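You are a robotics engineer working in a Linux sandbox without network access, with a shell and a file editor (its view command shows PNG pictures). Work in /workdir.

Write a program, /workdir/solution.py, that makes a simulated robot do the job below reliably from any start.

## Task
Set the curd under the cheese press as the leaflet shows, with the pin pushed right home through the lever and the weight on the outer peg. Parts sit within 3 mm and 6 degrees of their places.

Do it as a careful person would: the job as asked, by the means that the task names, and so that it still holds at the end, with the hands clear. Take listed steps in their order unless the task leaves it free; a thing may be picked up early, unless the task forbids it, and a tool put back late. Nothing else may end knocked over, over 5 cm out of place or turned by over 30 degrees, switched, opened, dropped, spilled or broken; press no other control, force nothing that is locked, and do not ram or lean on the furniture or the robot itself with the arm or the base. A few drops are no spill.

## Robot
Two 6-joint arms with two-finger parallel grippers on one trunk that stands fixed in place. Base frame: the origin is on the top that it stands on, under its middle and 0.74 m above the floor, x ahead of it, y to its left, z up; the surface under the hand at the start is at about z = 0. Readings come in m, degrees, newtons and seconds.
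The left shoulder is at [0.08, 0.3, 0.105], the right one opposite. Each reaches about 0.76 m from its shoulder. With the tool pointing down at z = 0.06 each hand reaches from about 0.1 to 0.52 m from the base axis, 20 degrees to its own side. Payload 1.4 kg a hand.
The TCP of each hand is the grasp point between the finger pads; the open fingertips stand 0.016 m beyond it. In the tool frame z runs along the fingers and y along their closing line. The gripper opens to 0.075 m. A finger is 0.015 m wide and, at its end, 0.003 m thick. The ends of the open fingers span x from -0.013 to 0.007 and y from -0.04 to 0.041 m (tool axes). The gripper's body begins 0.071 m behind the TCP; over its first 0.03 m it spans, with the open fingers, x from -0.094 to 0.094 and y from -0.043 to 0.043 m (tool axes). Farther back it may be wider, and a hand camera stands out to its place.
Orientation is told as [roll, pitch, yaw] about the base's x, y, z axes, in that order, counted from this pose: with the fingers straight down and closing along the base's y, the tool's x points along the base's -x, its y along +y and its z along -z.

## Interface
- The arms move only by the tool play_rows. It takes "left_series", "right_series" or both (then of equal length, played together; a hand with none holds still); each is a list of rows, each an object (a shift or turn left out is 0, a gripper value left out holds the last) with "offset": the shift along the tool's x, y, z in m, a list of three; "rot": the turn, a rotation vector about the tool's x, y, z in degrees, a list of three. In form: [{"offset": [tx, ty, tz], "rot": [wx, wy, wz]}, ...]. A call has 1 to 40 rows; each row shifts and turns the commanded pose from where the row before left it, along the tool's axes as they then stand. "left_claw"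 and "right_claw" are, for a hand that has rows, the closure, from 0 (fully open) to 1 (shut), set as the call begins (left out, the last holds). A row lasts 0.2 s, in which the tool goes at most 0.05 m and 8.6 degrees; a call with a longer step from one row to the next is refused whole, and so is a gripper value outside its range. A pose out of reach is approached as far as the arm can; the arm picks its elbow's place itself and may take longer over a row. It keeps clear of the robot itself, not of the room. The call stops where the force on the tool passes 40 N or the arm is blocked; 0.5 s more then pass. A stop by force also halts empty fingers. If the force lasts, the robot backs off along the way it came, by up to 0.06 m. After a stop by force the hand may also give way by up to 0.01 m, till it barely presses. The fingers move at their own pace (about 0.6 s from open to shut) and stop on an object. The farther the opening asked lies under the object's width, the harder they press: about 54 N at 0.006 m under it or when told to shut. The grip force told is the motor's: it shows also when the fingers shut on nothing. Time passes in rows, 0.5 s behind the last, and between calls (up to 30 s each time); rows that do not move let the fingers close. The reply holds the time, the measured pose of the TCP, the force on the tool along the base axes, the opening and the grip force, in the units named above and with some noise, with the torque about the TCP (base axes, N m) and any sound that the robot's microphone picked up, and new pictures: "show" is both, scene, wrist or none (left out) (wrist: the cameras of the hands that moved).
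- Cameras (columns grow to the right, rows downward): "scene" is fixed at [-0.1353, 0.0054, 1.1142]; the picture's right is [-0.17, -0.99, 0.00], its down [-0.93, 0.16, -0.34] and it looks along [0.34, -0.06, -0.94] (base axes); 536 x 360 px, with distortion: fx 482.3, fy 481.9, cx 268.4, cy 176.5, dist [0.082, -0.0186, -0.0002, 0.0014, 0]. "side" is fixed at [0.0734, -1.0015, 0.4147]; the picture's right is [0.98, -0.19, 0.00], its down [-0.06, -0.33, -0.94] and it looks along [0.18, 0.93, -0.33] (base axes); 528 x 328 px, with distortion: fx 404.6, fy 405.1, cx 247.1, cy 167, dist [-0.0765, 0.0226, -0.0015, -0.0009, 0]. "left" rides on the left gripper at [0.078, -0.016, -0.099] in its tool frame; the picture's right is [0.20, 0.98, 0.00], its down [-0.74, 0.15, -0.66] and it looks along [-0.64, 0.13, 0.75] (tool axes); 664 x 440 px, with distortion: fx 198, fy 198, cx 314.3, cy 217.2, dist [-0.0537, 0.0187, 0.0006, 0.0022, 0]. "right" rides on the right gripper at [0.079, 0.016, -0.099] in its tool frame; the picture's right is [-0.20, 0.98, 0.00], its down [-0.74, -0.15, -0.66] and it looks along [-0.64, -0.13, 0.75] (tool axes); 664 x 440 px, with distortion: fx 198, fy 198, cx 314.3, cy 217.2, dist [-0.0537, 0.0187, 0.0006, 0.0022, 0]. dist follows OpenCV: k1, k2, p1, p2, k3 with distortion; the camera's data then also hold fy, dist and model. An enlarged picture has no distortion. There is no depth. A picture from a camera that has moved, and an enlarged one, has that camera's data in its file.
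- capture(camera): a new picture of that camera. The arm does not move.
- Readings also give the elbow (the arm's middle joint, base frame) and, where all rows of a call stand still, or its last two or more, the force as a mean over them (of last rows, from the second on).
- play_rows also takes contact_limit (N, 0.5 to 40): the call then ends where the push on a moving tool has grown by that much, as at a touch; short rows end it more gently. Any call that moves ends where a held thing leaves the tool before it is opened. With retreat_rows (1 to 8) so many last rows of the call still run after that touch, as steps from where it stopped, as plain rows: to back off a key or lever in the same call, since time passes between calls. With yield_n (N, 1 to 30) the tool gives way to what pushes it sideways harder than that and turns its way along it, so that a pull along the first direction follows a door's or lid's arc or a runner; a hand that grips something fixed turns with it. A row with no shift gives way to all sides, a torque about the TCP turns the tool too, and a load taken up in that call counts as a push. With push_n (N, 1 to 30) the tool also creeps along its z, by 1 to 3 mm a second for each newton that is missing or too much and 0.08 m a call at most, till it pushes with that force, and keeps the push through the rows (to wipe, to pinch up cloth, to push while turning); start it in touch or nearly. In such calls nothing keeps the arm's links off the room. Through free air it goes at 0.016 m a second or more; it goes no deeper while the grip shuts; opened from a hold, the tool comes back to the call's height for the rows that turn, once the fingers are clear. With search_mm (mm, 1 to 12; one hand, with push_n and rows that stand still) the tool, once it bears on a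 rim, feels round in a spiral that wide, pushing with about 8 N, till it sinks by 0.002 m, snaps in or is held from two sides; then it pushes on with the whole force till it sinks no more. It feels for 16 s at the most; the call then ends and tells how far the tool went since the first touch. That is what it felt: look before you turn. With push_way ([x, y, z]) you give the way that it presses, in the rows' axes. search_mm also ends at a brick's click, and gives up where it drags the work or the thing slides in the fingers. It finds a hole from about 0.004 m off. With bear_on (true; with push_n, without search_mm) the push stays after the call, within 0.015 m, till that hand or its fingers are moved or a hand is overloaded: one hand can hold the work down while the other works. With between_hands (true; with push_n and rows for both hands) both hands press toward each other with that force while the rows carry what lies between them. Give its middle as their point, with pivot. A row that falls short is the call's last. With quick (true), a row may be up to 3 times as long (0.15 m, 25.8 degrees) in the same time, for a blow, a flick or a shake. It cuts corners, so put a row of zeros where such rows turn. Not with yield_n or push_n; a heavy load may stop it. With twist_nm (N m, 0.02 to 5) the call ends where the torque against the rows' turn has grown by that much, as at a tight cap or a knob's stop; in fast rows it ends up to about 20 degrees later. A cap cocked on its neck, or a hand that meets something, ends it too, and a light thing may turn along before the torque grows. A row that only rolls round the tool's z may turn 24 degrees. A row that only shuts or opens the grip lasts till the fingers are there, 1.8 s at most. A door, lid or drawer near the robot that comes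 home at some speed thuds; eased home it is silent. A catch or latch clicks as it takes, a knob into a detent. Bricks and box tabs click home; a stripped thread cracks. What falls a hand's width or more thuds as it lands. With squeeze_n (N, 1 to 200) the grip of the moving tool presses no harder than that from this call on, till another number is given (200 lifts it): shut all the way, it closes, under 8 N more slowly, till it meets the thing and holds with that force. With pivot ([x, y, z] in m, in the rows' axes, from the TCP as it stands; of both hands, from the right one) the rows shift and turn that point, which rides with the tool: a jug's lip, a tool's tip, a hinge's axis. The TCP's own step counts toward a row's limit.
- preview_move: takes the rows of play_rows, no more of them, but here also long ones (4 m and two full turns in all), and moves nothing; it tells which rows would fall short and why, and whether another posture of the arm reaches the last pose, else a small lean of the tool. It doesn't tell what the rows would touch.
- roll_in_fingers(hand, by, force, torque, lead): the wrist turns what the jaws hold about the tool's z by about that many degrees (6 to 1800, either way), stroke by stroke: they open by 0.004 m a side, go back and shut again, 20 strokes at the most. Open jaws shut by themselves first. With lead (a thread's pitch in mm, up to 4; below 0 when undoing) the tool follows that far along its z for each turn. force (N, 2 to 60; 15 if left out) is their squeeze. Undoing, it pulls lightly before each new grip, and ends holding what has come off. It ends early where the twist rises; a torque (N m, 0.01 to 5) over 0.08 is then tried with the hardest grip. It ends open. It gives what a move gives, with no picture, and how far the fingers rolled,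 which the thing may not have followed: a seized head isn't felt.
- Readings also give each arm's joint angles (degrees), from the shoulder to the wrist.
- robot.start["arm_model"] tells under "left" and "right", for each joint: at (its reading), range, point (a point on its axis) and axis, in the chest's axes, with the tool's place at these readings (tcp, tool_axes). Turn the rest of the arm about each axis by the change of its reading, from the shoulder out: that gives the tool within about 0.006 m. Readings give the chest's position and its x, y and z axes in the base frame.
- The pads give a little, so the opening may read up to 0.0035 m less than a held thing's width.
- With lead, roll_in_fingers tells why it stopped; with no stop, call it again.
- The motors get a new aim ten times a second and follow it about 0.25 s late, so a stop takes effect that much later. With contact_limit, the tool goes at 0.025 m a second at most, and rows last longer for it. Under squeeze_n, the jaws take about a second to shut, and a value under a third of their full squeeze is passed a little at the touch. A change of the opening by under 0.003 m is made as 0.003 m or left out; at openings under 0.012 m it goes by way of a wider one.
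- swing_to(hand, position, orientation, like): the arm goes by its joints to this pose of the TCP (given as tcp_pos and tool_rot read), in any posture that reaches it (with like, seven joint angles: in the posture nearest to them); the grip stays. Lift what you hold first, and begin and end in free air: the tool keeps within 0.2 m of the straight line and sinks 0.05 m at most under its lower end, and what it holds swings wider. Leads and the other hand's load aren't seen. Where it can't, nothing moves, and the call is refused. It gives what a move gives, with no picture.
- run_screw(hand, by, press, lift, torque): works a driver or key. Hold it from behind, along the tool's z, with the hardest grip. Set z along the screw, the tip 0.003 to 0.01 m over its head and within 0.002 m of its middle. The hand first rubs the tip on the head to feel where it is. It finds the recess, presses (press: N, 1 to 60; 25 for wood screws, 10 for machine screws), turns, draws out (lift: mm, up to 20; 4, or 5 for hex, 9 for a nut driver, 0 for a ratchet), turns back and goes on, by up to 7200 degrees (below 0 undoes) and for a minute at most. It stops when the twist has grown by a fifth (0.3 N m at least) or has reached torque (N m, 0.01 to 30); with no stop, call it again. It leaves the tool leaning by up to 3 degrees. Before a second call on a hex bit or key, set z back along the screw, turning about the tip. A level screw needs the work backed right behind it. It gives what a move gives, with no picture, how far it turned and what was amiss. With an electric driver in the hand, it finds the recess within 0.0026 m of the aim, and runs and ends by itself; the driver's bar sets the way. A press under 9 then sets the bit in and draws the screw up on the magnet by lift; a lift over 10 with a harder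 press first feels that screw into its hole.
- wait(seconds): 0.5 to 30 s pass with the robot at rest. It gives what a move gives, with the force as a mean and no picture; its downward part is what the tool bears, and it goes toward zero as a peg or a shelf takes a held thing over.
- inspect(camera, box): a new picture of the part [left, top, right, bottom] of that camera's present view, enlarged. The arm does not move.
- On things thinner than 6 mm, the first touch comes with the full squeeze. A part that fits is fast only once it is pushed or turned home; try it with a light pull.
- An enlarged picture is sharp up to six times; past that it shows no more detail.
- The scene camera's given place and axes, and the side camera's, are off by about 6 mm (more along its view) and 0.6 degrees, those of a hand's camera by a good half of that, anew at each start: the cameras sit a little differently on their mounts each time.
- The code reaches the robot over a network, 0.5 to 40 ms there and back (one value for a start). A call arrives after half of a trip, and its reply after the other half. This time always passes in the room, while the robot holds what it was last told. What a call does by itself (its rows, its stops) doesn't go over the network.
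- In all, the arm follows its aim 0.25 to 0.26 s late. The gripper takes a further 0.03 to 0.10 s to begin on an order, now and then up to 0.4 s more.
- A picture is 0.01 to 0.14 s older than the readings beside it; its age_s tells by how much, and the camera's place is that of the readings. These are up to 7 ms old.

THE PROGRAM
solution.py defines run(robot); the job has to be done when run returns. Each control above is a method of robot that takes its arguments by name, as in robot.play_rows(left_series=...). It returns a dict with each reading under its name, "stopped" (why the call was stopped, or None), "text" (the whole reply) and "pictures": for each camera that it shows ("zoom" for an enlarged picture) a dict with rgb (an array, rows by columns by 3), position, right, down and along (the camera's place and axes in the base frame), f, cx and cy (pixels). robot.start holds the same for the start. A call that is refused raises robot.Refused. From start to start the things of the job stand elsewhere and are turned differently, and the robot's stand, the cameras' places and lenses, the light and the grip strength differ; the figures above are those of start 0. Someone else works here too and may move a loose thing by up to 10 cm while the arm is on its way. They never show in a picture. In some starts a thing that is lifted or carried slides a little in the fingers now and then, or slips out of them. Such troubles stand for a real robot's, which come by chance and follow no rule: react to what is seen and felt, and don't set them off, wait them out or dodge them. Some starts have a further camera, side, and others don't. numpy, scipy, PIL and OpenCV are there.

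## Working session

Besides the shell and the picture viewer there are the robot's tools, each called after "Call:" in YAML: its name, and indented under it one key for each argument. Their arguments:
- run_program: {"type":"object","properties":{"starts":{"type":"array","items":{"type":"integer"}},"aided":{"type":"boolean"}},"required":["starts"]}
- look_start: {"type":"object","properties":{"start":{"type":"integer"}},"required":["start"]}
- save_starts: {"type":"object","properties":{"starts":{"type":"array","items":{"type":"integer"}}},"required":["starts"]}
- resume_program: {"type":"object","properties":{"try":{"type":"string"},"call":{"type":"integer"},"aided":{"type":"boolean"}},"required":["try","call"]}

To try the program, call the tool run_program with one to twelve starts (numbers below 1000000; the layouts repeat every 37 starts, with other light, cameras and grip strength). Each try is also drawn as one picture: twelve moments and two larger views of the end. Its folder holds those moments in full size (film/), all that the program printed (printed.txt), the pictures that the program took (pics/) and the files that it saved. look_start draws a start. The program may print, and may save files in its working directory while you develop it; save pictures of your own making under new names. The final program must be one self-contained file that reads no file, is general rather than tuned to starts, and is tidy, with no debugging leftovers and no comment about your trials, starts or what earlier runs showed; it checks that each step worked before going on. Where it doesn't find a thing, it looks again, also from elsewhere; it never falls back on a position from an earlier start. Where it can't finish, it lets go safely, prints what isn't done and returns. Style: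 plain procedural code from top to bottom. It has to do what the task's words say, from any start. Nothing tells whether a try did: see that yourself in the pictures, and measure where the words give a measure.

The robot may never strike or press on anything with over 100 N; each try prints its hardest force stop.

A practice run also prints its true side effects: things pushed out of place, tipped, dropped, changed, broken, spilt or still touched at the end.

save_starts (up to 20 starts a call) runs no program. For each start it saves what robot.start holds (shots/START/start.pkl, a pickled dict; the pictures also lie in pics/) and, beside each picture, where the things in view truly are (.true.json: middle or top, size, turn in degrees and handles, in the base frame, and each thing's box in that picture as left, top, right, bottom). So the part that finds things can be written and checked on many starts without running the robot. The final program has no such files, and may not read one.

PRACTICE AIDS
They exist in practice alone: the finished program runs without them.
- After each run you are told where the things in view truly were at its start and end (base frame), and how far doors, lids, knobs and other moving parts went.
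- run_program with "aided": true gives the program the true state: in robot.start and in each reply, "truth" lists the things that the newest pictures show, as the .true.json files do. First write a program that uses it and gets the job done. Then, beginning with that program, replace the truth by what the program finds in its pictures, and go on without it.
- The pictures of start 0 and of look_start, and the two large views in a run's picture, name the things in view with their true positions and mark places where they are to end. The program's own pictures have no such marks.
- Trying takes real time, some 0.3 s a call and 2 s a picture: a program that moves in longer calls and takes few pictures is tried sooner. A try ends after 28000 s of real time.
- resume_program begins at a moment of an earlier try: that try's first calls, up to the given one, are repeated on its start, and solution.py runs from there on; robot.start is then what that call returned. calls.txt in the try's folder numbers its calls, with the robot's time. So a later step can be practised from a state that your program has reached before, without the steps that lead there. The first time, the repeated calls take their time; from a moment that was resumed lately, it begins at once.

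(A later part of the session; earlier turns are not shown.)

```bash
cd /workdir; cat src/e_motion.py src/f_search.py
```

```text
# ---------------------------------------------------------------- moving

JOINT_REACH = np.array([0.35, 0.45, 0.4, 0.27, 0.2, 0.15])
JOINT_SIGNS = {hand: np.array([sign, 1, 1, 1, sign, sign]) for hand, sign in zip(HANDS, (-1, 1))}
READY = np.radians([0, -20, 90, 60, 0, 0])
# The way from ready to leaning back out of the scene camera's view; its rows straddle the base axis.
LEANING_BACK = np.linspace(READY, np.radians([0, -65, 52, 70, 0, 0]), 13)


def note_readings(cell, reply):
    for hand, arm in cell["arms"].items():
        if hand + "_tcp_pos" in reply:
            arm.update(read=read_tool(reply, hand), gap=reply[hand + "_finger_gap"], force=np.array(reply[hand + "_contact_force"]))
            rough = np.radians(np.delete(reply[hand + "_joint angles"], 2) - (0, 0, 0, 0, 90, 0)) * JOINT_SIGNS[hand]
            exact = solve_joints(hand, arm["read"])
            arm["q"] = exact if abs(exact - rough).max() < DEG else rough


def play(cell, arm, tools, **options):
    """Take the tool through poses, given as the arm reads them. Tells why it stopped, if it did."""
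    tools = np.concatenate([[arm["read"]], tools])
    rows = [dict(offset=step[:3].tolist(), rot=np.degrees(step[3:]).tolist()) for step in untwist(inverse(tools[:-1]) @ tools[1:])]
    for first in range(0, len(rows), 40):
        reply = cell["robot"].play_rows(**{arm["hand"] + "_series": rows[first:first + 40]}, **options)
        note_readings(cell, reply)
        if reply["stopped"]:
            return reply["stopped"]
    return None


def play_joints(cell, arm, corners, pace=0.04, **options):
    """Go along straight lines in joint space, at most the pace in a row, easing in and out."""
    corners = np.vstack([arm["q"], corners])
    fine = np.vstack([np.linspace(a, b, 40)[1:] for a, b in zip(corners, corners[1:])])
    fine = np.vstack([arm["q"], fine])
    tools = link_frames(arm["hand"], fine)[-1]
    steps = untwist(inverse(tools[:-1]) @ tools[1:])
    effort = np.maximum(np.linalg.norm(steps[:, :3], axis=1) / pace, np.linalg.norm(steps[:, 3:], axis=1) / min(7.5 * DEG, 4 * pace))
    effort = np.r_[0, np.cumsum(effort + 1e-9)]
    beats = np.arange(int(effort[-1]) + 3)
    speeds = np.minimum(np.minimum(beats + 1, beats[::-1] + 1) / 3, 1)
    marks = np.cumsum(speeds) / speeds.sum() * effort[-1]
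    rows = np.stack([np.interp(marks, effort, joint) for joint in fine.T], -1)
    return play(cell, arm, link_frames(arm["hand"], rows)[-1], **options)


def expect_free(cell, stopped):
    if stopped:
        cell["upset"] = True
        raise Trouble(stopped)


def lean_over(cell, arm, postures):
    for _ in range(4):
        nearest = abs(postures - arm["q"])[:, 1:4].sum(1).argmin()
        if nearest == len(postures) - 1:
            return
        play(cell, arm, link_frames(arm["hand"], postures[nearest:])[-1])
    raise Trouble(f"the {arm['hand']} arm does not lean over")


def joint_distance(a, b):
    return np.linalg.norm((a - b) * JOINT_REACH, axis=-1)


def lift_toward_ready(q, share):
    return q + share * (READY - q) * (0, 1, 1, 1, 1, 0)


def find_path(cell, arm, goal):
    """Corners of a short way through joint space that keeps clear of everything."""
    solids, ends = obstacles(cell, arm), np.array([arm["q"], goal])
    margin = 18 * MM if arm["calibrated"] else 45 * MM
    at_ends = clearance(arm, ends, solids)

    def free(q):
        need = np.minimum(at_ends - 3 * MM + 0.2 * joint_distance(q[:, None], ends), margin).min(1)
        return (clearance(arm, q, solids) > need) & (joint_room(arm, q) > min(2 * DEG, joint_room(arm, ends).min() - DEG))

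    between = [ends[0] + share * (ends[1] - ends[0]) for share in (0, 0.25, 0.5, 0.75, 1)]
    raised = [joints_for(arm, shift(rise * Z) @ true_frames(arm, q)[-1]) for q in between for rise in (0.03, 0.06, 0.1, 0.15)]
    folded = np.array([lift_toward_ready(q, share) for q in between for share in (0.15, 0.3, 0.5, 0.75, 1)])
    scattered = np.repeat(folded, 4, 0) + cell["dice"].normal(0, 20 * DEG, (4 * len(folded), 6))
    nodes = np.vstack([raised, folded, scattered])
    nodes = nodes[joint_room(arm, nodes) > 3 * DEG]
    nodes = np.vstack([ends, nodes[free(nodes)]])
    lengths = joint_distance(nodes[:, None], nodes) + 0.02
    checked = set()
    for _ in range(400):
        before = dijkstra(lengths, indices=1, return_predecessors=True)[1]
        if before[0] < 0:
            break
        route = [0]
        while route[-1] != 1:
            route.append(before[route[-1]])
        for a, b in zip(route, route[1:]):
            if (a, b) not in checked and not free(np.linspace(nodes[a], nodes[b], 2 + int(lengths[a, b] / 0.012))).all():
                lengths[a, b] = lengths[b, a] = 0
                break
            checked.add((a, b))
        else:
            return nodes[route[1:]]
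    raise Trouble(f"the {arm['hand']} arm has no free way")


def travel(cell, arm, goal):
    """Go through free air to a posture."""
    if arm["q"][1] < -35 * DEG and joint_room(arm, arm["q"]) < -0.2:
        lean_over(cell, arm, LEANING_BACK[::-1])
    for _ in range(3):
        expect_free(cell, play_joints(cell, arm, find_path(cell, arm, goal), 0.025 if arm["held"] else 0.04))
        if joint_distance(arm["q"], goal) < 0.03:
            return
    raise Trouble(f"the {arm['hand']} arm does not get where it should")


def parked(arm):
    return joint_distance(arm["q"], LEANING_BACK[-1]) < 0.05


def park(cell, arm):
    if not parked(arm):
        travel(cell, arm, READY)
        lean_over(cell, arm, LEANING_BACK)


def make_way(cell, arm):
    for other in cell["arms"].values():
        if other is not arm:
            park(cell, other)


def glide(cell, arm, tool, pace=0.012, **options):
    """Move the tool along a straight line, as far as the arm reaches. Tells why it stopped, if it did."""
    start = tool_pose(arm)
    gap = gap_between(start, tool)
    count = int(max(np.linalg.norm(gap[:3]) / pace, np.linalg.norm(gap[3:]) / (4 * DEG))) + 1
    q = joints_for(arm, nudged(start, np.linspace(0, 1, count + 1)[1:, None] * gap))
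    q = q[np.logical_and.accumulate(joint_room(arm, q) > -1.5 * DEG)]
    return play(cell, arm, link_frames(arm["hand"], q)[-1], **options) if len(q) else None


def miss(frame, goal):
    """How far a pose is from its goal, counting a degree as a millimetre."""
    return np.linalg.norm(gap_between(frame, goal) * np.repeat([1, MM / DEG], 3), axis=-1)


def settle(cell, arm, tool, tolerance):
    """Bring the tool to a pose through free air, correcting for what the soft joints leave over."""
    for _ in range(5):
        if miss(tool_pose(arm), tool) < tolerance:
            break
        expect_free(cell, glide(cell, arm, tool))
    say("settle", np.round(gap_between(tool_pose(arm), tool) * UNITS, 2), _)  #dbg
    if miss(tool_pose(arm), tool) > 5 * MM:
        raise Trouble(f"the {arm['hand']} arm does not get where it should")


def feel_to(cell, arm, tool, limit, pace=0.004):
    """Move in a straight line until the pose is reached or something is in the way. Gives the distance left."""
    left = np.inf
    for _ in range(3):
        stopped = glide(cell, arm, tool, pace, contact_limit=limit)
        before, left = left, np.linalg.norm(gap_between(tool_pose(arm), tool)[:3])
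        say("feel", np.round(gap_between(tool_pose(arm), tool) * UNITS, 1), arm["force"], stopped and stopped[:90])  #dbg
        if left < 2 * MM or left > before - 1.5 * MM:
            break
    return left


def set_fingers(cell, arm, gap, squeeze=30):
    if gap == 0 or abs(gap - arm["gap"]) > 3 * MM:
        closure = {arm["hand"] + "_claw": float(np.clip(1 - gap / OPEN, 0, 1))}
        play(cell, arm, np.array([arm["read"]] * (2 if gap else 4)), squeeze_n=squeeze, **closure)


def withdraw(cell, arm):
    glide(cell, arm, tool_pose(arm) @ shift(-0.045 * Z), 0.008)


# ---------------------------------------------------------------- finding things in a view

# Ranges of brightness, red over green and green over blue, as logarithms relative to the bare table.
COLOURS = {"wood": ((-1.6, 0.14, 0.14), (0.6, 0.42, 0.5)), "brass": ((-1.5, 0.05, 0.45), (0.8, 0.5, 1.8)),
           "orange": ((-1, 0.35, 0.42), (0.4, 0.6, 0.8)), "red": ((-1.5, 0.5, -0.25), (0.4, 2, 0.3)),
           "cream": ((0, -0.1, 0.03), (1.4, 0.1, 0.16)), "white": ((0.15, -0.14, -0.14), (1.4, 0.08, 0.08)),
           "grey": ((-2.5, -0.1, -0.12), (1.2, 0.12, 0.1)), "black": ((-3, -0.12, -0.14), (-0.25, 0.12, 0.08))}
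PLACE_STEP = 0.0035
ANY_WAY, FACING = np.arange(0, 360, 20) * DEG, np.arange(-110, -69, 20) * DEG


def lying(name, rot=np.eye(4), lift=0.0, spins=(0,)):
    """Poses of a thing, turned so and resting at that height, with its first solid over the origin."""
    key = (rot @ BODIES[name]["solids"][0]["at"])[:3, 3]
    rest = shift((-key[0], -key[1], lift - carry(rot, BODIES[name]["skin"])[:, 2].min())) @ rot
    return [turn(2, spin) @ rest for spin in spins]


USUAL_LIES = {name: lying(name) for name in ("dish", "mould", "follower", "rod", "weight", "slate")}
USUAL_LIES.update({name: lying(name, spins=FACING) for name in ("press", "leaflet", "cheeses")})
USUAL_LIES.update({name: lying(name, spins=ANY_WAY) for name in ("lever rest", "pin rest")})
USUAL_LIES["rod rest"] = lying("rod rest", spins=ANY_WAY[:5])
USUAL_LIES["curd"] = lying("curd") + lying("curd", lift=7 * MM) + lying("curd", turn(1, 13 * DEG), spins=ANY_WAY[::3])
USUAL_LIES["pin"] = lying("pin", turn(1, 90 * DEG), spins=ANY_WAY)
USUAL_LIES["lever"] = sum([lying("lever", turn(1, tilt * DEG), lift * MM, ANY_WAY) for tilt, lift in ((0, 0), (0, 14), (-5, 0), (5, 0))], [])
ODD_LIES = {
    "dish": lying("dish", turn(1, 11 * DEG), spins=ANY_WAY[::2]),
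    "mould": lying("mould", turn(1, 90 * DEG), spins=ANY_WAY[:9]),
    "curd": lying("curd", turn(1, 90 * DEG), spins=ANY_WAY[:9]),
    "follower": lying("follower", DOWN) + sum([lying("follower", turn(1, tilt * DEG), spins=ANY_WAY) for tilt in (20, 90, 120)], []),
    "rod": lying("rod", DOWN) + lying("rod", lift=6 * MM) + lying("rod", turn(1, 83 * DEG), spins=ANY_WAY),
    "lever": sum([lying("lever", turn(0, roll * DEG), spins=ANY_WAY) for roll in (70, -70)], []),
    "pin": lying("pin") + lying("pin", turn(1, 98 * DEG), spins=ANY_WAY) + lying("pin", turn(1, 90 * DEG), 13 * MM, ANY_WAY),
    "weight": lying("weight", DOWN) + lying("weight", turn(1, 90 * DEG), spins=ANY_WAY),
}
FOUND, SURE = 0.38, 0.55


def set_tone(view, others):
    """Take the bare table's colour as the view's reference."""
    height, width = view["rgb"].shape[:2]
    pixel = grid(np.linspace(5, width - 5, 30), np.linspace(5, height - 5, 20))
    eye, rays = view["at"][:3, 3], rays_through(view, pixel)
    points = eye - rays * eye[2] / np.minimum(rays[:, 2:], -1e-3)
    bare = in_picture(view, pixel) & (abs(points[:, :2] - (0.3, 0)) < (0.4, 0.65)).all(1) & in_sight(eye, points, others + view["hiders"])
    tone = cv2.GaussianBlur(view["log"], (0, 0), 1.2) - np.median(sample(view["log"], pixel[bare] if bare.sum() > 10 else pixel), axis=0)
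    view["tone"] = np.dstack([tone.mean(2), -np.diff(tone, axis=2)])


def colour_mask(view, colour):
    if colour not in view["cache"]:
        view["cache"][colour] = cv2.inRange(view["tone"], *COLOURS[colour]).astype(np.float32) / 255
    return view["cache"][colour]


def colour_match(view, shape, frame, others):
    """The share of a shape's visible surface that has its colours, and the share of it that is visible."""
    eye, corners = view["at"][:3, 3], pixels(view, carry(frame, shape["skin"]))
    pixel = grid(*np.linspace(corners.min(0), corners.max(0), 36).T)
    rays = rays_through(view, pixel)
    depths = np.array([ray_depth(solid, eye, rays, 0.5 * MM) for solid in placed(shape["solids"], frame)])
    hit = np.isfinite(depths.min(0))
    pixel, nearest = pixel[hit], depths.argmin(0)[hit]
    shown = in_picture(view, pixel) & in_sight(eye, eye + rays[hit] * (depths.min(0)[hit, None] - 2 * MM), others + view["hiders"])
    right = [sample(colour_mask(view, solid["colour"]), pixel[shown & (nearest == k)])
             for k, solid in enumerate(shape["solids"]) if solid["colour"]]
    right = np.concatenate(right)
    return right.sum() / max(len(right), 1), shown.sum() / max(len(shown), 1)


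def scan(view, shape, seed, frames, others, blur):
    """How well the shape's edges match the view at each of the poses near the seed."""
    points, _, normal, weight = outline(view, shape, seed, others)
    if len(points) < 8:
        return np.zeros(len(frames))
    few = np.linspace(0, len(points) - 1, min(len(points), 70)).round().astype(int)
    pixel = pixels(view, carry(frames @ inverse(seed), points[few]))
    return edge_match(view, pixel, normal[few], blur / pixel_size(view, points.mean(0))) @ weight[few] / max(weight[few].sum(), 20)


def spun(shape, seed, places, step, half_turn):
    """The seed pose moved to each of the places, and spun a little about its first solid."""
    key = (seed @ shape["solids"][0]["at"])[:3, 3] * (1, 1, 0)
    reach = np.linalg.norm((carry(seed, shape["skin"]) - key)[:, :2], axis=1).max()
    spins = turn(2, span(half_turn, 1.5 * step / reach)) @ shift(-key) @ seed
    return (shift(np.pad(places, ((0, 0), (0, 1))))[:, None] @ spins).reshape(-1, 4, 4)


def backdrop(view, points, others):
    """A discount for points that show against a known thing, whose edges may deceive."""
    eye = view["at"][:3, 3]
    behind = eye + (points - eye) * (eye[2] - MM) / np.maximum(eye[2] - points[:, 2:], 0.02)
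    return np.where(in_sight(eye, behind, others + view["hiders"]), 1, 0.7)


def candidates(view, name, lies, places, others, step):
    """The best-matching poses, spread over the places, where the thing's colour shows."""
    shape, eye = BODIES[name], view["at"][:3, 3]
    key_solid = shape["solids"][0]
    mask = cv2.blur(colour_mask(view, key_solid["colour"]), (9, 9))
    found, free = [], {}
    for lie in lies:
        height = round((lie @ key_solid["at"])[2, 3], 3)
        if height not in free:
            keys = np.pad(places, ((0, 0), (0, 1)), constant_values=height)
            keys = keys[(sample(mask, pixels(view, keys)) > 0.4) & in_picture(view, pixels(view, keys))]
            keys = keys[in_sight(eye, keys, others + view["hiders"], -2 * MM)]
            free[height] = keys[:, :2], backdrop(view, keys, others)
        spots, discount = free[height]
        patches = spots // (0.2 * eye[2]) @ (1, 1000)
        for patch in np.unique(patches):
            here = patches == patch
            seed = shift(np.r_[spots[here].mean(0), 0]) @ lie
            frames = spun(shape, seed, spots[here], step, 9 * DEG * (len(lies) > 1))
            scores = scan(view, shape, seed, frames, others, 0.7 * step).reshape(here.sum(), -1) * discount[here, None]
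            found.append((scores.max(), frames[scores.argmax()]))
    found.sort(key=lambda item: -item[0])
    return [frame for _, frame in found[:40] if not overlaps(name, frame, others)][:8]


def merit(view, name, frame, others, share):
    """How sure it is that the thing lies so, from 0 to 1."""
    shape = BODIES[name]
    colours, shown = colour_match(view, shape, frame, others)
    edges = scan(view, shape, frame, frame[None], others, MM)[0]
    discount = backdrop(view, carry(frame, shape["skin"]), others).mean()
    return (share + max(edges, 0)) / 2 * min(1, 0.2 + 1.3 * colours) * min(1, 0.3 + 0.9 * shown) * discount


def overlaps(name, frame, others):
    """Whether a thing would be partly inside another."""
    skin = carry(frame, BODIES[name]["skin"])
    near = [solid for solid in others if distance_to(solid, frame[:3, 3]) < 2 * BODIES[name]["size"]]
    depth = np.min([distance_to(solid, skin) for solid in near] + [np.ones(len(skin))], axis=0)
    return depth.min() < -6 * MM or (depth < -0.5 * MM).mean() > 0.15


def search(view, name, lies, places, others, step):
    """The likeliest pose of a thing that lies in one of these ways at one of the places, and its merit."""
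    shape, best = BODIES[name], (0, None)
    for frame in candidates(view, name, lies, places, others, step):
        key = (frame @ shape["solids"][0]["at"])[:2, 3]
        frames = spun(shape, frame, key + grid(span(step, step / 3), span(step, step / 3)), step / 3, 2 * DEG)
        frame = frames[scan(view, shape, frame, frames, others, step / 4).argmax()]
        prior = frame, spread((5 * MM, 5 * MM, 1.5 * MM), np.array([2, 2, 5]) * DEG)
        frame, _, share = fit_pose(shape, frame, [view], others, prior, (2 * MM, 1.5 * MM, MM))
        best = max(best, (merit(view, name, frame, others, share), frame), key=lambda item: item[0])
    return best


def search_any_way(cell, view, name, places, others):
    """Search for a thing as it usually lies; failing that, as it may lie after a fall, also on the press's board."""
    for empty in cell["empty"].get(name, []):
        places = places[np.linalg.norm(places - empty[:2], axis=1) > 0.02]
    finds = [search(view, name, USUAL_LIES[name], places, others, PLACE_STEP)]
    if finds[0][0] < SURE and name in ODD_LIES:
        board = placed(BODIES["press"]["solids"], cell["things"]["press"])[0]
        on_board = distance_to(board, np.pad(places, ((0, 0), (0, 1)), constant_values=0.01)) < 0
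        raised = shift(21 * MM * Z) @ (USUAL_LIES[name] + ODD_LIES[name])
        for lies, where in ((ODD_LIES[name], places), (raised, places[on_board])):
            worth, frame = search(view, name, lies, where, others, PLACE_STEP)
            finds.append((0.9 * worth, frame))
    return max(finds, key=lambda find: find[0])


def refit(view, name, frame, others):
    """Fit a thing anew that is about where it was thought to be. Gives its merit, its pose and the share of its edges found."""
    shape = BODIES[name]
    middle, angle = frame @ shift(shape["middle"]), 4 * MM / shape["size"]
    tilts, spins = span(angle, angle), span(2 * angle, angle) if name == "lever" or abs(frame[2, 2]) < 0.7 else [0]
    starts, fits = [frame], []
    for height in span(0.014, 0.007):
        if carry(frame, shape["skin"])[:, 2].min() + height > -5 * MM:
            nudges = grid(span(0.012, 0.002), span(0.012, 0.002), [height], tilts, tilts, spins)
            frames = nudged(middle, nudges) @ shift(-shape["middle"])
            starts.append(frames[(scan(view, shape, frame, frames, others, 1.5 * MM) - 0.2 * abs(nudges[:, 3:]).sum(1)).argmax()])
    for start in starts:
        prior = start, spread_at(start, start @ shift(shape["middle"]), spread((4 * MM, 4 * MM, 3 * MM), 3 * DEG))
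        fitted, _, share = fit_pose(shape, start, [view], others, prior, np.array([4, 3, 2, 1.5, 1, 0.7]) * MM)
        fits.append((merit(view, name, fitted, others, share) * (1 if start is frame else 0.95), fitted, share))
    return max(fits, key=lambda fit: fit[0])
```

```bash
cd /workdir; cat src/g_survey.py src/h_hand.py
```

```text
# ---------------------------------------------------------------- the scene camera

SEARCH_ORDER = ("leaflet", "cheeses", "dish", "curd", "lever", "follower", "pin", "slate", "weight", "mould",
                "pin rest", "rod rest", "lever rest", "rod")
# The room that the arms may use, about the press.
WALLS = [block((450, -900, 0), (650, 900, 900)), block((-700, 680, 0), (650, 900, 900)), block((-700, -950, 0), (650, -750, 900))]


def robot_solids(cell):
    return TRUNK + [solid for arm in cell["arms"].values() for solid in arm_solids(arm)]


def table_places(step):
    return grid(np.arange(-0.02, 0.7, step), np.arange(-0.68, 0.68, step))


def scene_view(cell):
    """The table as the scene camera shows it, joined from enlarged pictures."""
    robot, picture = cell["robot"], cell["robot"].start["pictures"]["scene"]
    view = make_view(picture, cell["scene"], [])
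    pixel = pixels(view, np.pad(table_places(0.02), ((0, 0), (0, 1))))
    pixel = pixel[in_picture(view, pixel)]
    size = np.array(picture["rgb"].shape[1::-1])
    tile = size * 1.1 * MM / pixel_size(view, 0.3 * X)
    low, high = pixel.min(0), pixel.max(0)
    counts = np.ceil((high - low) / tile / 0.95).astype(int)
    tiles = []
    for corner in grid(*[np.linspace(low[k], high[k] - tile[k], counts[k]) for k in (0, 1)]):
        if ((pixel > corner) & (pixel < corner + tile)).all(1).sum() > 3:
            box = np.r_[corner - 4, corner + tile + 4].clip(0, np.tile(size, 2)).round().astype(int).tolist()
            tiles.append(robot.inspect(camera="scene", box=box)["pictures"]["zoom"])
    view = plan_view(tiles, cell["scene"], robot_solids(cell))
    set_tone(view, thing_solids(cell))
    return view


def levelled(frame):
    """The pose set upright on the table."""
    return shift(frame[:3, 3] * (1, 1, 0)) @ turn(2, np.arctan2(frame[1, 0], frame[0, 0]))


def tidy_pose(name, frame):
    """A turned part's pose with its y axis level, and quite upright if it nearly is."""
    if name == "lever" or name not in ODD_LIES:
        return frame
    axis, middle = frame[:3, 2], BODIES[name]["middle"]
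    if abs(axis[2]) > np.cos(3 * DEG):
        axis = Z * np.sign(axis[2])
    rot = turn(2, np.arctan2(axis[1], axis[0])) @ turn(1, np.arccos(axis[2]))
    return shift(carry(frame, [middle])[0]) @ rot @ shift(-middle)


def find_press(cell, view):
    """Find the press, and correct the scene camera so that the press stands level and the arms' feet are where they belong."""
    worth, press = search(view, "press", USUAL_LIES["press"], table_places(0.008), [], 0.008)
    if worth < 0.25:
        raise Trouble("the press is not to be seen")
    prior = press, spread((0.01, 0.01, 0.015), np.array([0.7, 0.7, 3]) * DEG)
    press = fit_pose(BODIES["press"], press, [view], [], prior, np.array([4, 3, 2, 2, 1, 1]) * MM)[0]
    mend = levelled(press) @ inverse(press)
    level = dict(view, at=mend @ view["at"], hiders=MAST + [solid for arm in cell["arms"].values() for solid in arm_solids(arm)])
    nudges = grid(span(0.045, 0.002), span(0.045, 0.002), [0], [0], [0], span(1.2 * DEG, 0.3 * DEG))
    feet = twist(nudges[(scan(level, FEET, np.eye(4), twist(nudges), [], 2 * MM) - 150 * nudges[:, 5] ** 2).argmax()])
    feet, _, share = fit_pose(FEET, feet, [level], [], (feet, spread((0.01, 0.01, 1e-5), (1e-5, 1e-5, 0.3 * DEG))), np.array([3, 2, 1]) * MM)
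    say("feet", np.round(untwist(feet) * UNITS, 1), round(share, 2))  #dbg
    if share > 0.4:
        mend = inverse(feet) @ mend
    view["at"], cell["scene"] = mend @ view["at"], mend @ cell["scene"]
    cell["things"]["press"] = levelled(mend @ press)
    cell["walls"] = placed(WALLS, shift(cell["things"]["press"][:3, 3]))


def find_things(cell, view, names):
    """Find these things anew. One that does not show is taken to be hidden where it was."""
    before = {name: cell["things"].pop(name) for name in names if name in cell["things"]}
    for name in names:
        worth, frame = search_any_way(cell, view, name, table_places(PLACE_STEP), thing_solids(cell))
        cell.setdefault("worth", {})[name] = worth  #dbg
        if worth > FOUND:
            cell["things"][name] = tidy_pose(name, frame)
    for name, frame in before.items():
        cell["things"].setdefault(name, frame)


def survey(cell):
    """Lean both arms back, and find all that is not yet in the press."""
    for arm in cell["arms"].values():
        park(cell, arm)
    view = scene_view(cell)
    if "press" not in cell["things"]:
        find_press(cell, view)
    find_things(cell, view, [name for name in SEARCH_ORDER if name not in cell["fitted"]])
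    say("survey", {k: round(float(v), 2) for k, v in cell["worth"].items()})  #dbg
    snap("survey", view, cell["things"])  #dbg


# ---------------------------------------------------------------- the hands' cameras

CLEAR_RAY = unit(np.array([0, -0.4, 1]))


def ready_arms(cell):
    return [arm for arm in cell["arms"].values() if arm["calibrated"]]


def hand_view(cell, arm, points):
    """A picture from a hand's camera, enlarged so that it just shows the points."""
    lens, at = cell["robot"].start["pictures"][arm["hand"]], tool_pose(arm) @ camera_mount(arm)
    local = carry(inverse(at), points)
    flat = (local[:, :2] / np.maximum(local[:, 2:], 0.02)).clip(-1.8, 1.8)
    matrix = np.array([[lens["f"], 0, lens["cx"]], [0, lens["f"], lens["cy"]], [0, 0, 1]])
    size = np.array(lens["rgb"].shape[1::-1])
    pixel = cv2.projectPoints(np.pad(flat, ((0, 0), (0, 1)), constant_values=1), 0 * X, 0 * X, matrix, np.array(lens["dist"]))[0]
    pixel = pixel[:, 0].clip(0, size)
    half = size / 2 * np.clip(((np.ptp(pixel, axis=0) + 16) / size).max(), 1 / 6, 1)
    middle = ((pixel.min(0) + pixel.max(0)) / 2).clip(half, size - half)
    box = np.r_[middle - half, middle + half].round().astype(int).tolist()
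    picture = cell["robot"].inspect(camera=arm["hand"], box=box)["pictures"]["zoom"]
    hiders = TRUNK + list(COLUMNS.values()) + placed(gripper_solids(max(arm["gap"], 0)), tool_pose(arm))
    return make_view(picture, at, hiders)


def surroundings(name, frame, margin):
    """Points that take in a thing with a margin round it."""
    return (carry(frame, BODIES[name]["skin"])[:, None] + margin * np.vstack([np.eye(3), -np.eye(3)])).reshape(-1, 3)


def visible_others(cell, arm, name):
    held = placed(BODIES[arm["held"]]["solids"], tool_pose(arm) @ arm["grip"]) if arm["held"] not in (None, name) else []
    return thing_solids(cell, [name]) + held


def camera_spread(view, frame, along, about):
    """Covariance of a thing's apparent pose, from that of the camera."""
    return spread_at(frame, view["at"], spread(along, about))


def sight_press(cell, arm, view, roughly):
    """Where the press appears to be in a hand's view, what the view tells of that, and the share of its edges found."""
    shape, press, others = BODIES["press"], cell["things"]["press"], visible_others(cell, arm, "press")
    if not roughly:
        prior = press, camera_spread(view, press, 1.2 * MM, 0.3 * DEG)
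        return fit_pose(shape, press, [view], others, prior, np.array([4, 2.5, 1.5, 1, 1]) * MM)
    turns = np.pad(grid(span(8, 0.7), span(8, 0.7), span(7.5, 1.5)) * DEG, ((0, 0), (3, 0)))
    frames = view["at"] @ twist(turns) @ inverse(view["at"]) @ press
    frame = frames[scan(view, shape, press, frames, [], 3 * MM).argmax()]
    prior = frame, camera_spread(view, frame, 15 * MM, 3 * DEG)
    return fit_pose(shape, frame, [view], [], prior, np.array([10, 7, 5, 3, 2, 1.5, 1, 1]) * MM)


def fit_errors(arm, press):
    """The arm's errors that best explain all its sightings of the press."""
    q, seen, weights = [np.array(column) for column in zip(*arm["sightings"])]

    def misfits(scaled):
        trial = dict(arm, errors=USUAL_ERRORS + scaled * ERROR_SPREAD, load=0)
        gaps = gap_between(press, true_frames(trial, q)[-1] @ camera_mount(trial) @ seen)
        return np.r_[(weights @ gaps[..., None]).ravel(), scaled]

    best = least_squares(misfits, (arm["errors"] - USUAL_ERRORS) / ERROR_SPREAD, loss="soft_l1", f_scale=2, max_nfev=15)
    arm["errors"] = USUAL_ERRORS + best.x * ERROR_SPREAD
    say("  misfit", np.round(np.linalg.norm(best.fun[:-24].reshape(-1, 6), axis=1), 1))  #dbg


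def lookouts(cell, arm, point, near, far):
    """Free postures in which the hand's camera has the point in clear view."""
    toward = np.arctan2(*(point - SHOULDER[arm["hand"]])[1::-1])
    q = cell["dice"].uniform([-55, -25, 35, 105, -45, -85], [55, 70, 145, 180, 45, 85], (30000, 6)) * DEG + (toward, 0, 0, 0, 0, 0)
    q[:, 3] -= q[:, 1] + q[:, 2]
    q = q[joint_room(arm, q) > 8 * DEG]
    cameras = true_frames(arm, q)[-1] @ camera_mount(arm)
    local = carry(inverse(cameras), [point])[:, 0]
    distance = np.linalg.norm(local, axis=1)
    good = (unit(local) @ CLEAR_RAY > 0.95) & (distance > near) & (distance < far) & (cameras[:, 2, 3] - point[2] > 0.5 * distance)
    q = q[good][:300]
    return q[clearance(arm, q, obstacles(cell, arm)) > (0.03 if arm["calibrated"] else 0.055)]


def calibrate(cell, arm):
    """Look at the press from postures as unlike each other as can be, and fit the arm's errors to what is seen."""
    press = cell["things"]["press"]
    middle = press[:3, 3] + 0.05 * Z
    options = lookouts(cell, arm, middle, 0.2, max(0.36, 0.75 * np.linalg.norm(middle - SHOULDER[arm["hand"]])))
    visited = [np.r_[np.median(options[:, 0]), READY[1:]]]
    for _ in range(14):
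        unlike = np.linalg.norm((options[:, None] - visited) * (1.3, 1, 1, 1.3, 1.3, 0.8), axis=2).min(1)
        goal = options[unlike.argmin() if len(visited) == 1 else unlike.argmax()]
        visited.append(goal)
        travel(cell, arm, goal)
        view = hand_view(cell, arm, surroundings("press", press, 0.04 if len(arm["sightings"]) < 3 else 0.015))
        frame, told, share = sight_press(cell, arm, view, True)
        say("calibrate", arm["hand"], np.degrees(arm["q"]).round(), np.round(gap_between(press, frame) * UNITS, 1), round(share, 2))  #dbg
        snap("cal", view, {"press": frame}, q=arm["q"])  #dbg
        if share > 0.5:
            doubt = np.linalg.inv(told + np.eye(6)) + camera_spread(view, frame, 0.3 * MM, 0.08 * DEG)
            arm["sightings"].append((arm["q"], inverse(view["at"]) @ frame, np.linalg.inv(np.linalg.cholesky(doubt))))
            fit_errors(arm, press)
        if len(arm["sightings"]) == 9:
            break
    if len(arm["sightings"]) < 4:
        raise Trouble(f"the {arm['hand']} hand's camera does not make out the press")
    arm["calibrated"] = True
    say("errors", np.round(arm["errors"] * np.r_[[1 / DEG] * 12, UNITS, UNITS], 2))  #dbg


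def search_near(cell, arm, name, point, radius):
    """Search the hand's view for a part round about a point. Gives the best find's merit and pose."""
    others = visible_others(cell, arm, name)
    view = hand_view(cell, arm, point + grid([-radius, 0, radius], [-radius, 0, radius], [0, 0.04]))
    set_tone(view, others)
    places = table_places(PLACE_STEP)
    worth, frame = search_any_way(cell, view, name, places[np.linalg.norm(places - point[:2], axis=1) < 1.15 * radius], others)
    say("search near", name, round(worth, 2))  #dbg
    snap("wide_" + name, view, {name: frame})  #dbg
    return worth, frame


def look_again(cell, arm, name):
    """Update a loose part's pose with the hand's camera, looking round about if it has been moved. Tells if it was still there."""
    frame = cell["things"][name]
    middle = carry(frame, [BODIES[name]["middle"]])[0]
    view = hand_view(cell, arm, surroundings(name, frame, 0.02))
    set_tone(view, thing_solids(cell))
    worth, found, _ = refit(view, name, frame, visible_others(cell, arm, name))
    say("look", name, round(worth, 2), np.round(gap_between(frame, found) * UNITS, 1), np.round(carry(found, [BODIES[name]["middle"]])[0] * 1000, 1))  #dbg
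    snap("look_" + name, view, {name: found})  #dbg
    rival, elsewhere = search_near(cell, arm, name, middle * (1, 1, 0), 0.1 + BODIES[name]["size"]) if worth < SURE else (0, None)
    if max(worth, rival) < FOUND:
        del cell["things"][name]
        cell["empty"].setdefault(name, []).append(middle)
        raise Trouble(f"the {name} is not where it was")
    there = worth > max(FOUND, rival - 0.05)
    cell["things"][name] = tidy_pose(name, found if there else elsewhere)
    return there


def look_around(cell, name):
    """Search for a part with the hands' cameras, beginning where the scene camera does not see the table."""
    places = np.pad(table_places(0.02), ((0, 0), (0, 1)), constant_values=0.015)
    places = places[abs(places[:, 1] - cell["things"]["press"][1, 3]) < 0.66]
    hiders = robot_solids(cell) + thing_solids(cell)
    view = make_view(cell["robot"].start["pictures"]["scene"], cell["scene"], [])
    wanted = np.where(in_sight(cell["scene"][:3, 3], places, hiders) & in_picture(view, pixels(view, places)), 1.0, 5.0)
    wanted *= np.min([distance_to(solid, places) for solid in hiders], axis=0) > 0
    wanted *= 1 + 20 * np.exp(-(np.linalg.norm(places - cell["lost at"], axis=1) / 0.15) ** 2)
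    near = np.linalg.norm(places[::3, None] - places, axis=2) < 0.15
    for _ in range(20):
        best = (near @ wanted).argmax()
        point = places[3 * best] * (1, 1, 0)
        arm = min(ready_arms(cell), key=lambda arm: abs(np.linalg.norm(point - SHOULDER[arm["hand"]]) - 0.33))
        make_way(cell, arm)
        options = lookouts(cell, arm, point, 0.22, 0.38)
        wanted[near[best]] *= 0.3
        if len(options):
            travel(cell, arm, options[0])
            worth, frame = search_near(cell, arm, name, point, 0.17)
            if worth > FOUND:
                cell["things"][name] = tidy_pose(name, frame)
                return
            wanted[near[best] & in_sight((tool_pose(arm) @ camera_mount(arm))[:3, 3], places, thing_solids(cell) + TRUNK)] *= 0.1
    raise Trouble(f"the {name} is nowhere to be seen")


def measure_grip(cell, arm):
    """Find how the held part sits in the fingers, where it may have slid or swung."""
    name, tool = arm["held"], tool_pose(arm)
    shape, guess, others = BODIES[name], tool @ arm["grip"], thing_solids(cell)
    if name == "curd":
        shape = squashed(shape, arm["grip"][1, :3], arm["gap"] / PARTS[name]["widths"][1])
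    view = hand_view(cell, arm, surroundings(name, guess, 0.012))
    pads = tool @ shift((0, 0, 0.009))
    slips = grid(span(0.014, 0.002), [0], span(0.014, 0.002), [0], span(11 * DEG, 1.2 * MM / shape["size"]), [0])
    doubt = spread(np.array([3, 1.5, 3]) * MM, np.array([3 if name == "dish" else 1, 4, 1]) * DEG, tool[:3, :3])
    fits = []
    for swing in np.array([0, 20, -20, 40, -40, 60, -60]) * DEG:
        seed = pads @ turn(1, swing) @ inverse(pads) @ guess
        frames = pads @ twist(slips) @ inverse(pads) @ seed
        start = frames[(scan(view, shape, seed, frames, others, 1.2 * MM) - np.linalg.norm(slips * (4, 0, 4, 0, 0.2, 0), axis=1)).argmax()]
        frame, _, share = fit_pose(shape, start, [view], others, (start, spread_at(start, pads, doubt)), np.array([3, 2, 1.5, 1, 0.7, 0.5]) * MM)
        fits.append((share * (0.9 if swing else 1), frame))
        if fits[0][0] > 0.7:
            break
    share, frame = max(fits, key=lambda fit: fit[0])
    say("grip", name, round(share, 2), np.round(untwist(inverse(pads) @ frame @ inverse(guess) @ pads) * UNITS, 1), arm["gap"])  #dbg
    snap("grip_" + name, view, {name: frame}, tool=tool, gap=arm["gap"])  #dbg
    if share < 0.4:
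        raise Trouble(f"the {name} is not in the fingers as it should be")
    arm["grip"] = inverse(tool) @ frame


def press_offset(cell, arm):
    """How the press appears displaced to this arm as it now stands, and the covariance of that."""
    press = cell["things"]["press"]
    view = hand_view(cell, arm, surroundings("press", press, 0.005))
    seen, told, share = sight_press(cell, arm, view, False)
    say("press", round(share, 2), np.round(gap_between(press, seen) * UNITS, 1))  #dbg
    snap("press", view, {"press": seen}, q=arm["q"])  #dbg
    doubt = np.linalg.inv(told + np.linalg.inv(camera_spread(view, press, 1.2 * MM, 0.3 * DEG)))
    return seen @ inverse(press), doubt + camera_spread(view, press, 0.2 * MM, 0.05 * DEG)


def view_on_press(cell, arm, name, offset):
    """A close view of a thing on the press, its expected pose in that view, and what may hide it."""
    frame = offset @ cell["things"][name]
    view = hand_view(cell, arm, surroundings(name, frame, 0.012))
    others = placed(thing_solids(cell, [name]), offset) + visible_others(dict(cell, things={}), arm, name)
    return view, frame, others


def sight_host(cell, arm, name):
    """Where a thing that is to take the next part appears to this arm."""
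    offset, doubt = press_offset(cell, arm)
    if name == "press":
        return offset @ cell["things"][name]
    view, frame, others = view_on_press(cell, arm, name, offset)
    prior = frame, spread_at(frame, cell["things"]["press"], doubt) + spread(np.array([0.7, 0.7, 0.3]) * MM, 0.3 * DEG)
    found, _, share = fit_pose(BODIES[name], frame, [view], others, prior, np.array([3, 2, 1.5, 1, 0.7]) * MM)
    say("host", name, round(share, 2), np.round(gap_between(frame, found) * UNITS, 1))  #dbg
    snap("host_" + name, view, {name: found})  #dbg
    if share < 0.3:
        cell["upset"] = True
        raise Trouble(f"the {name} is no longer in its place")
    return found


def sight_placed(cell, arm, name):
    """Update the pose of a part that should be in its seat, or forget it if it does not show there."""
    offset, _ = press_offset(cell, arm)
    cell["things"][name] = seat_of(cell, name)
    view, frame, others = view_on_press(cell, arm, name, offset)
    set_tone(view, thing_solids(cell))
    worth, found, share = refit(view, name, frame, others)
    say("placed", name, round(worth, 2), round(share, 2), np.round(untwist(inverse(frame) @ found) * UNITS, 1))  #dbg
    snap("on_" + name, view, {name: found})  #dbg
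    cell["things"][name] = inverse(offset) @ found
    if share < 0.4:
        del cell["things"][name]
```

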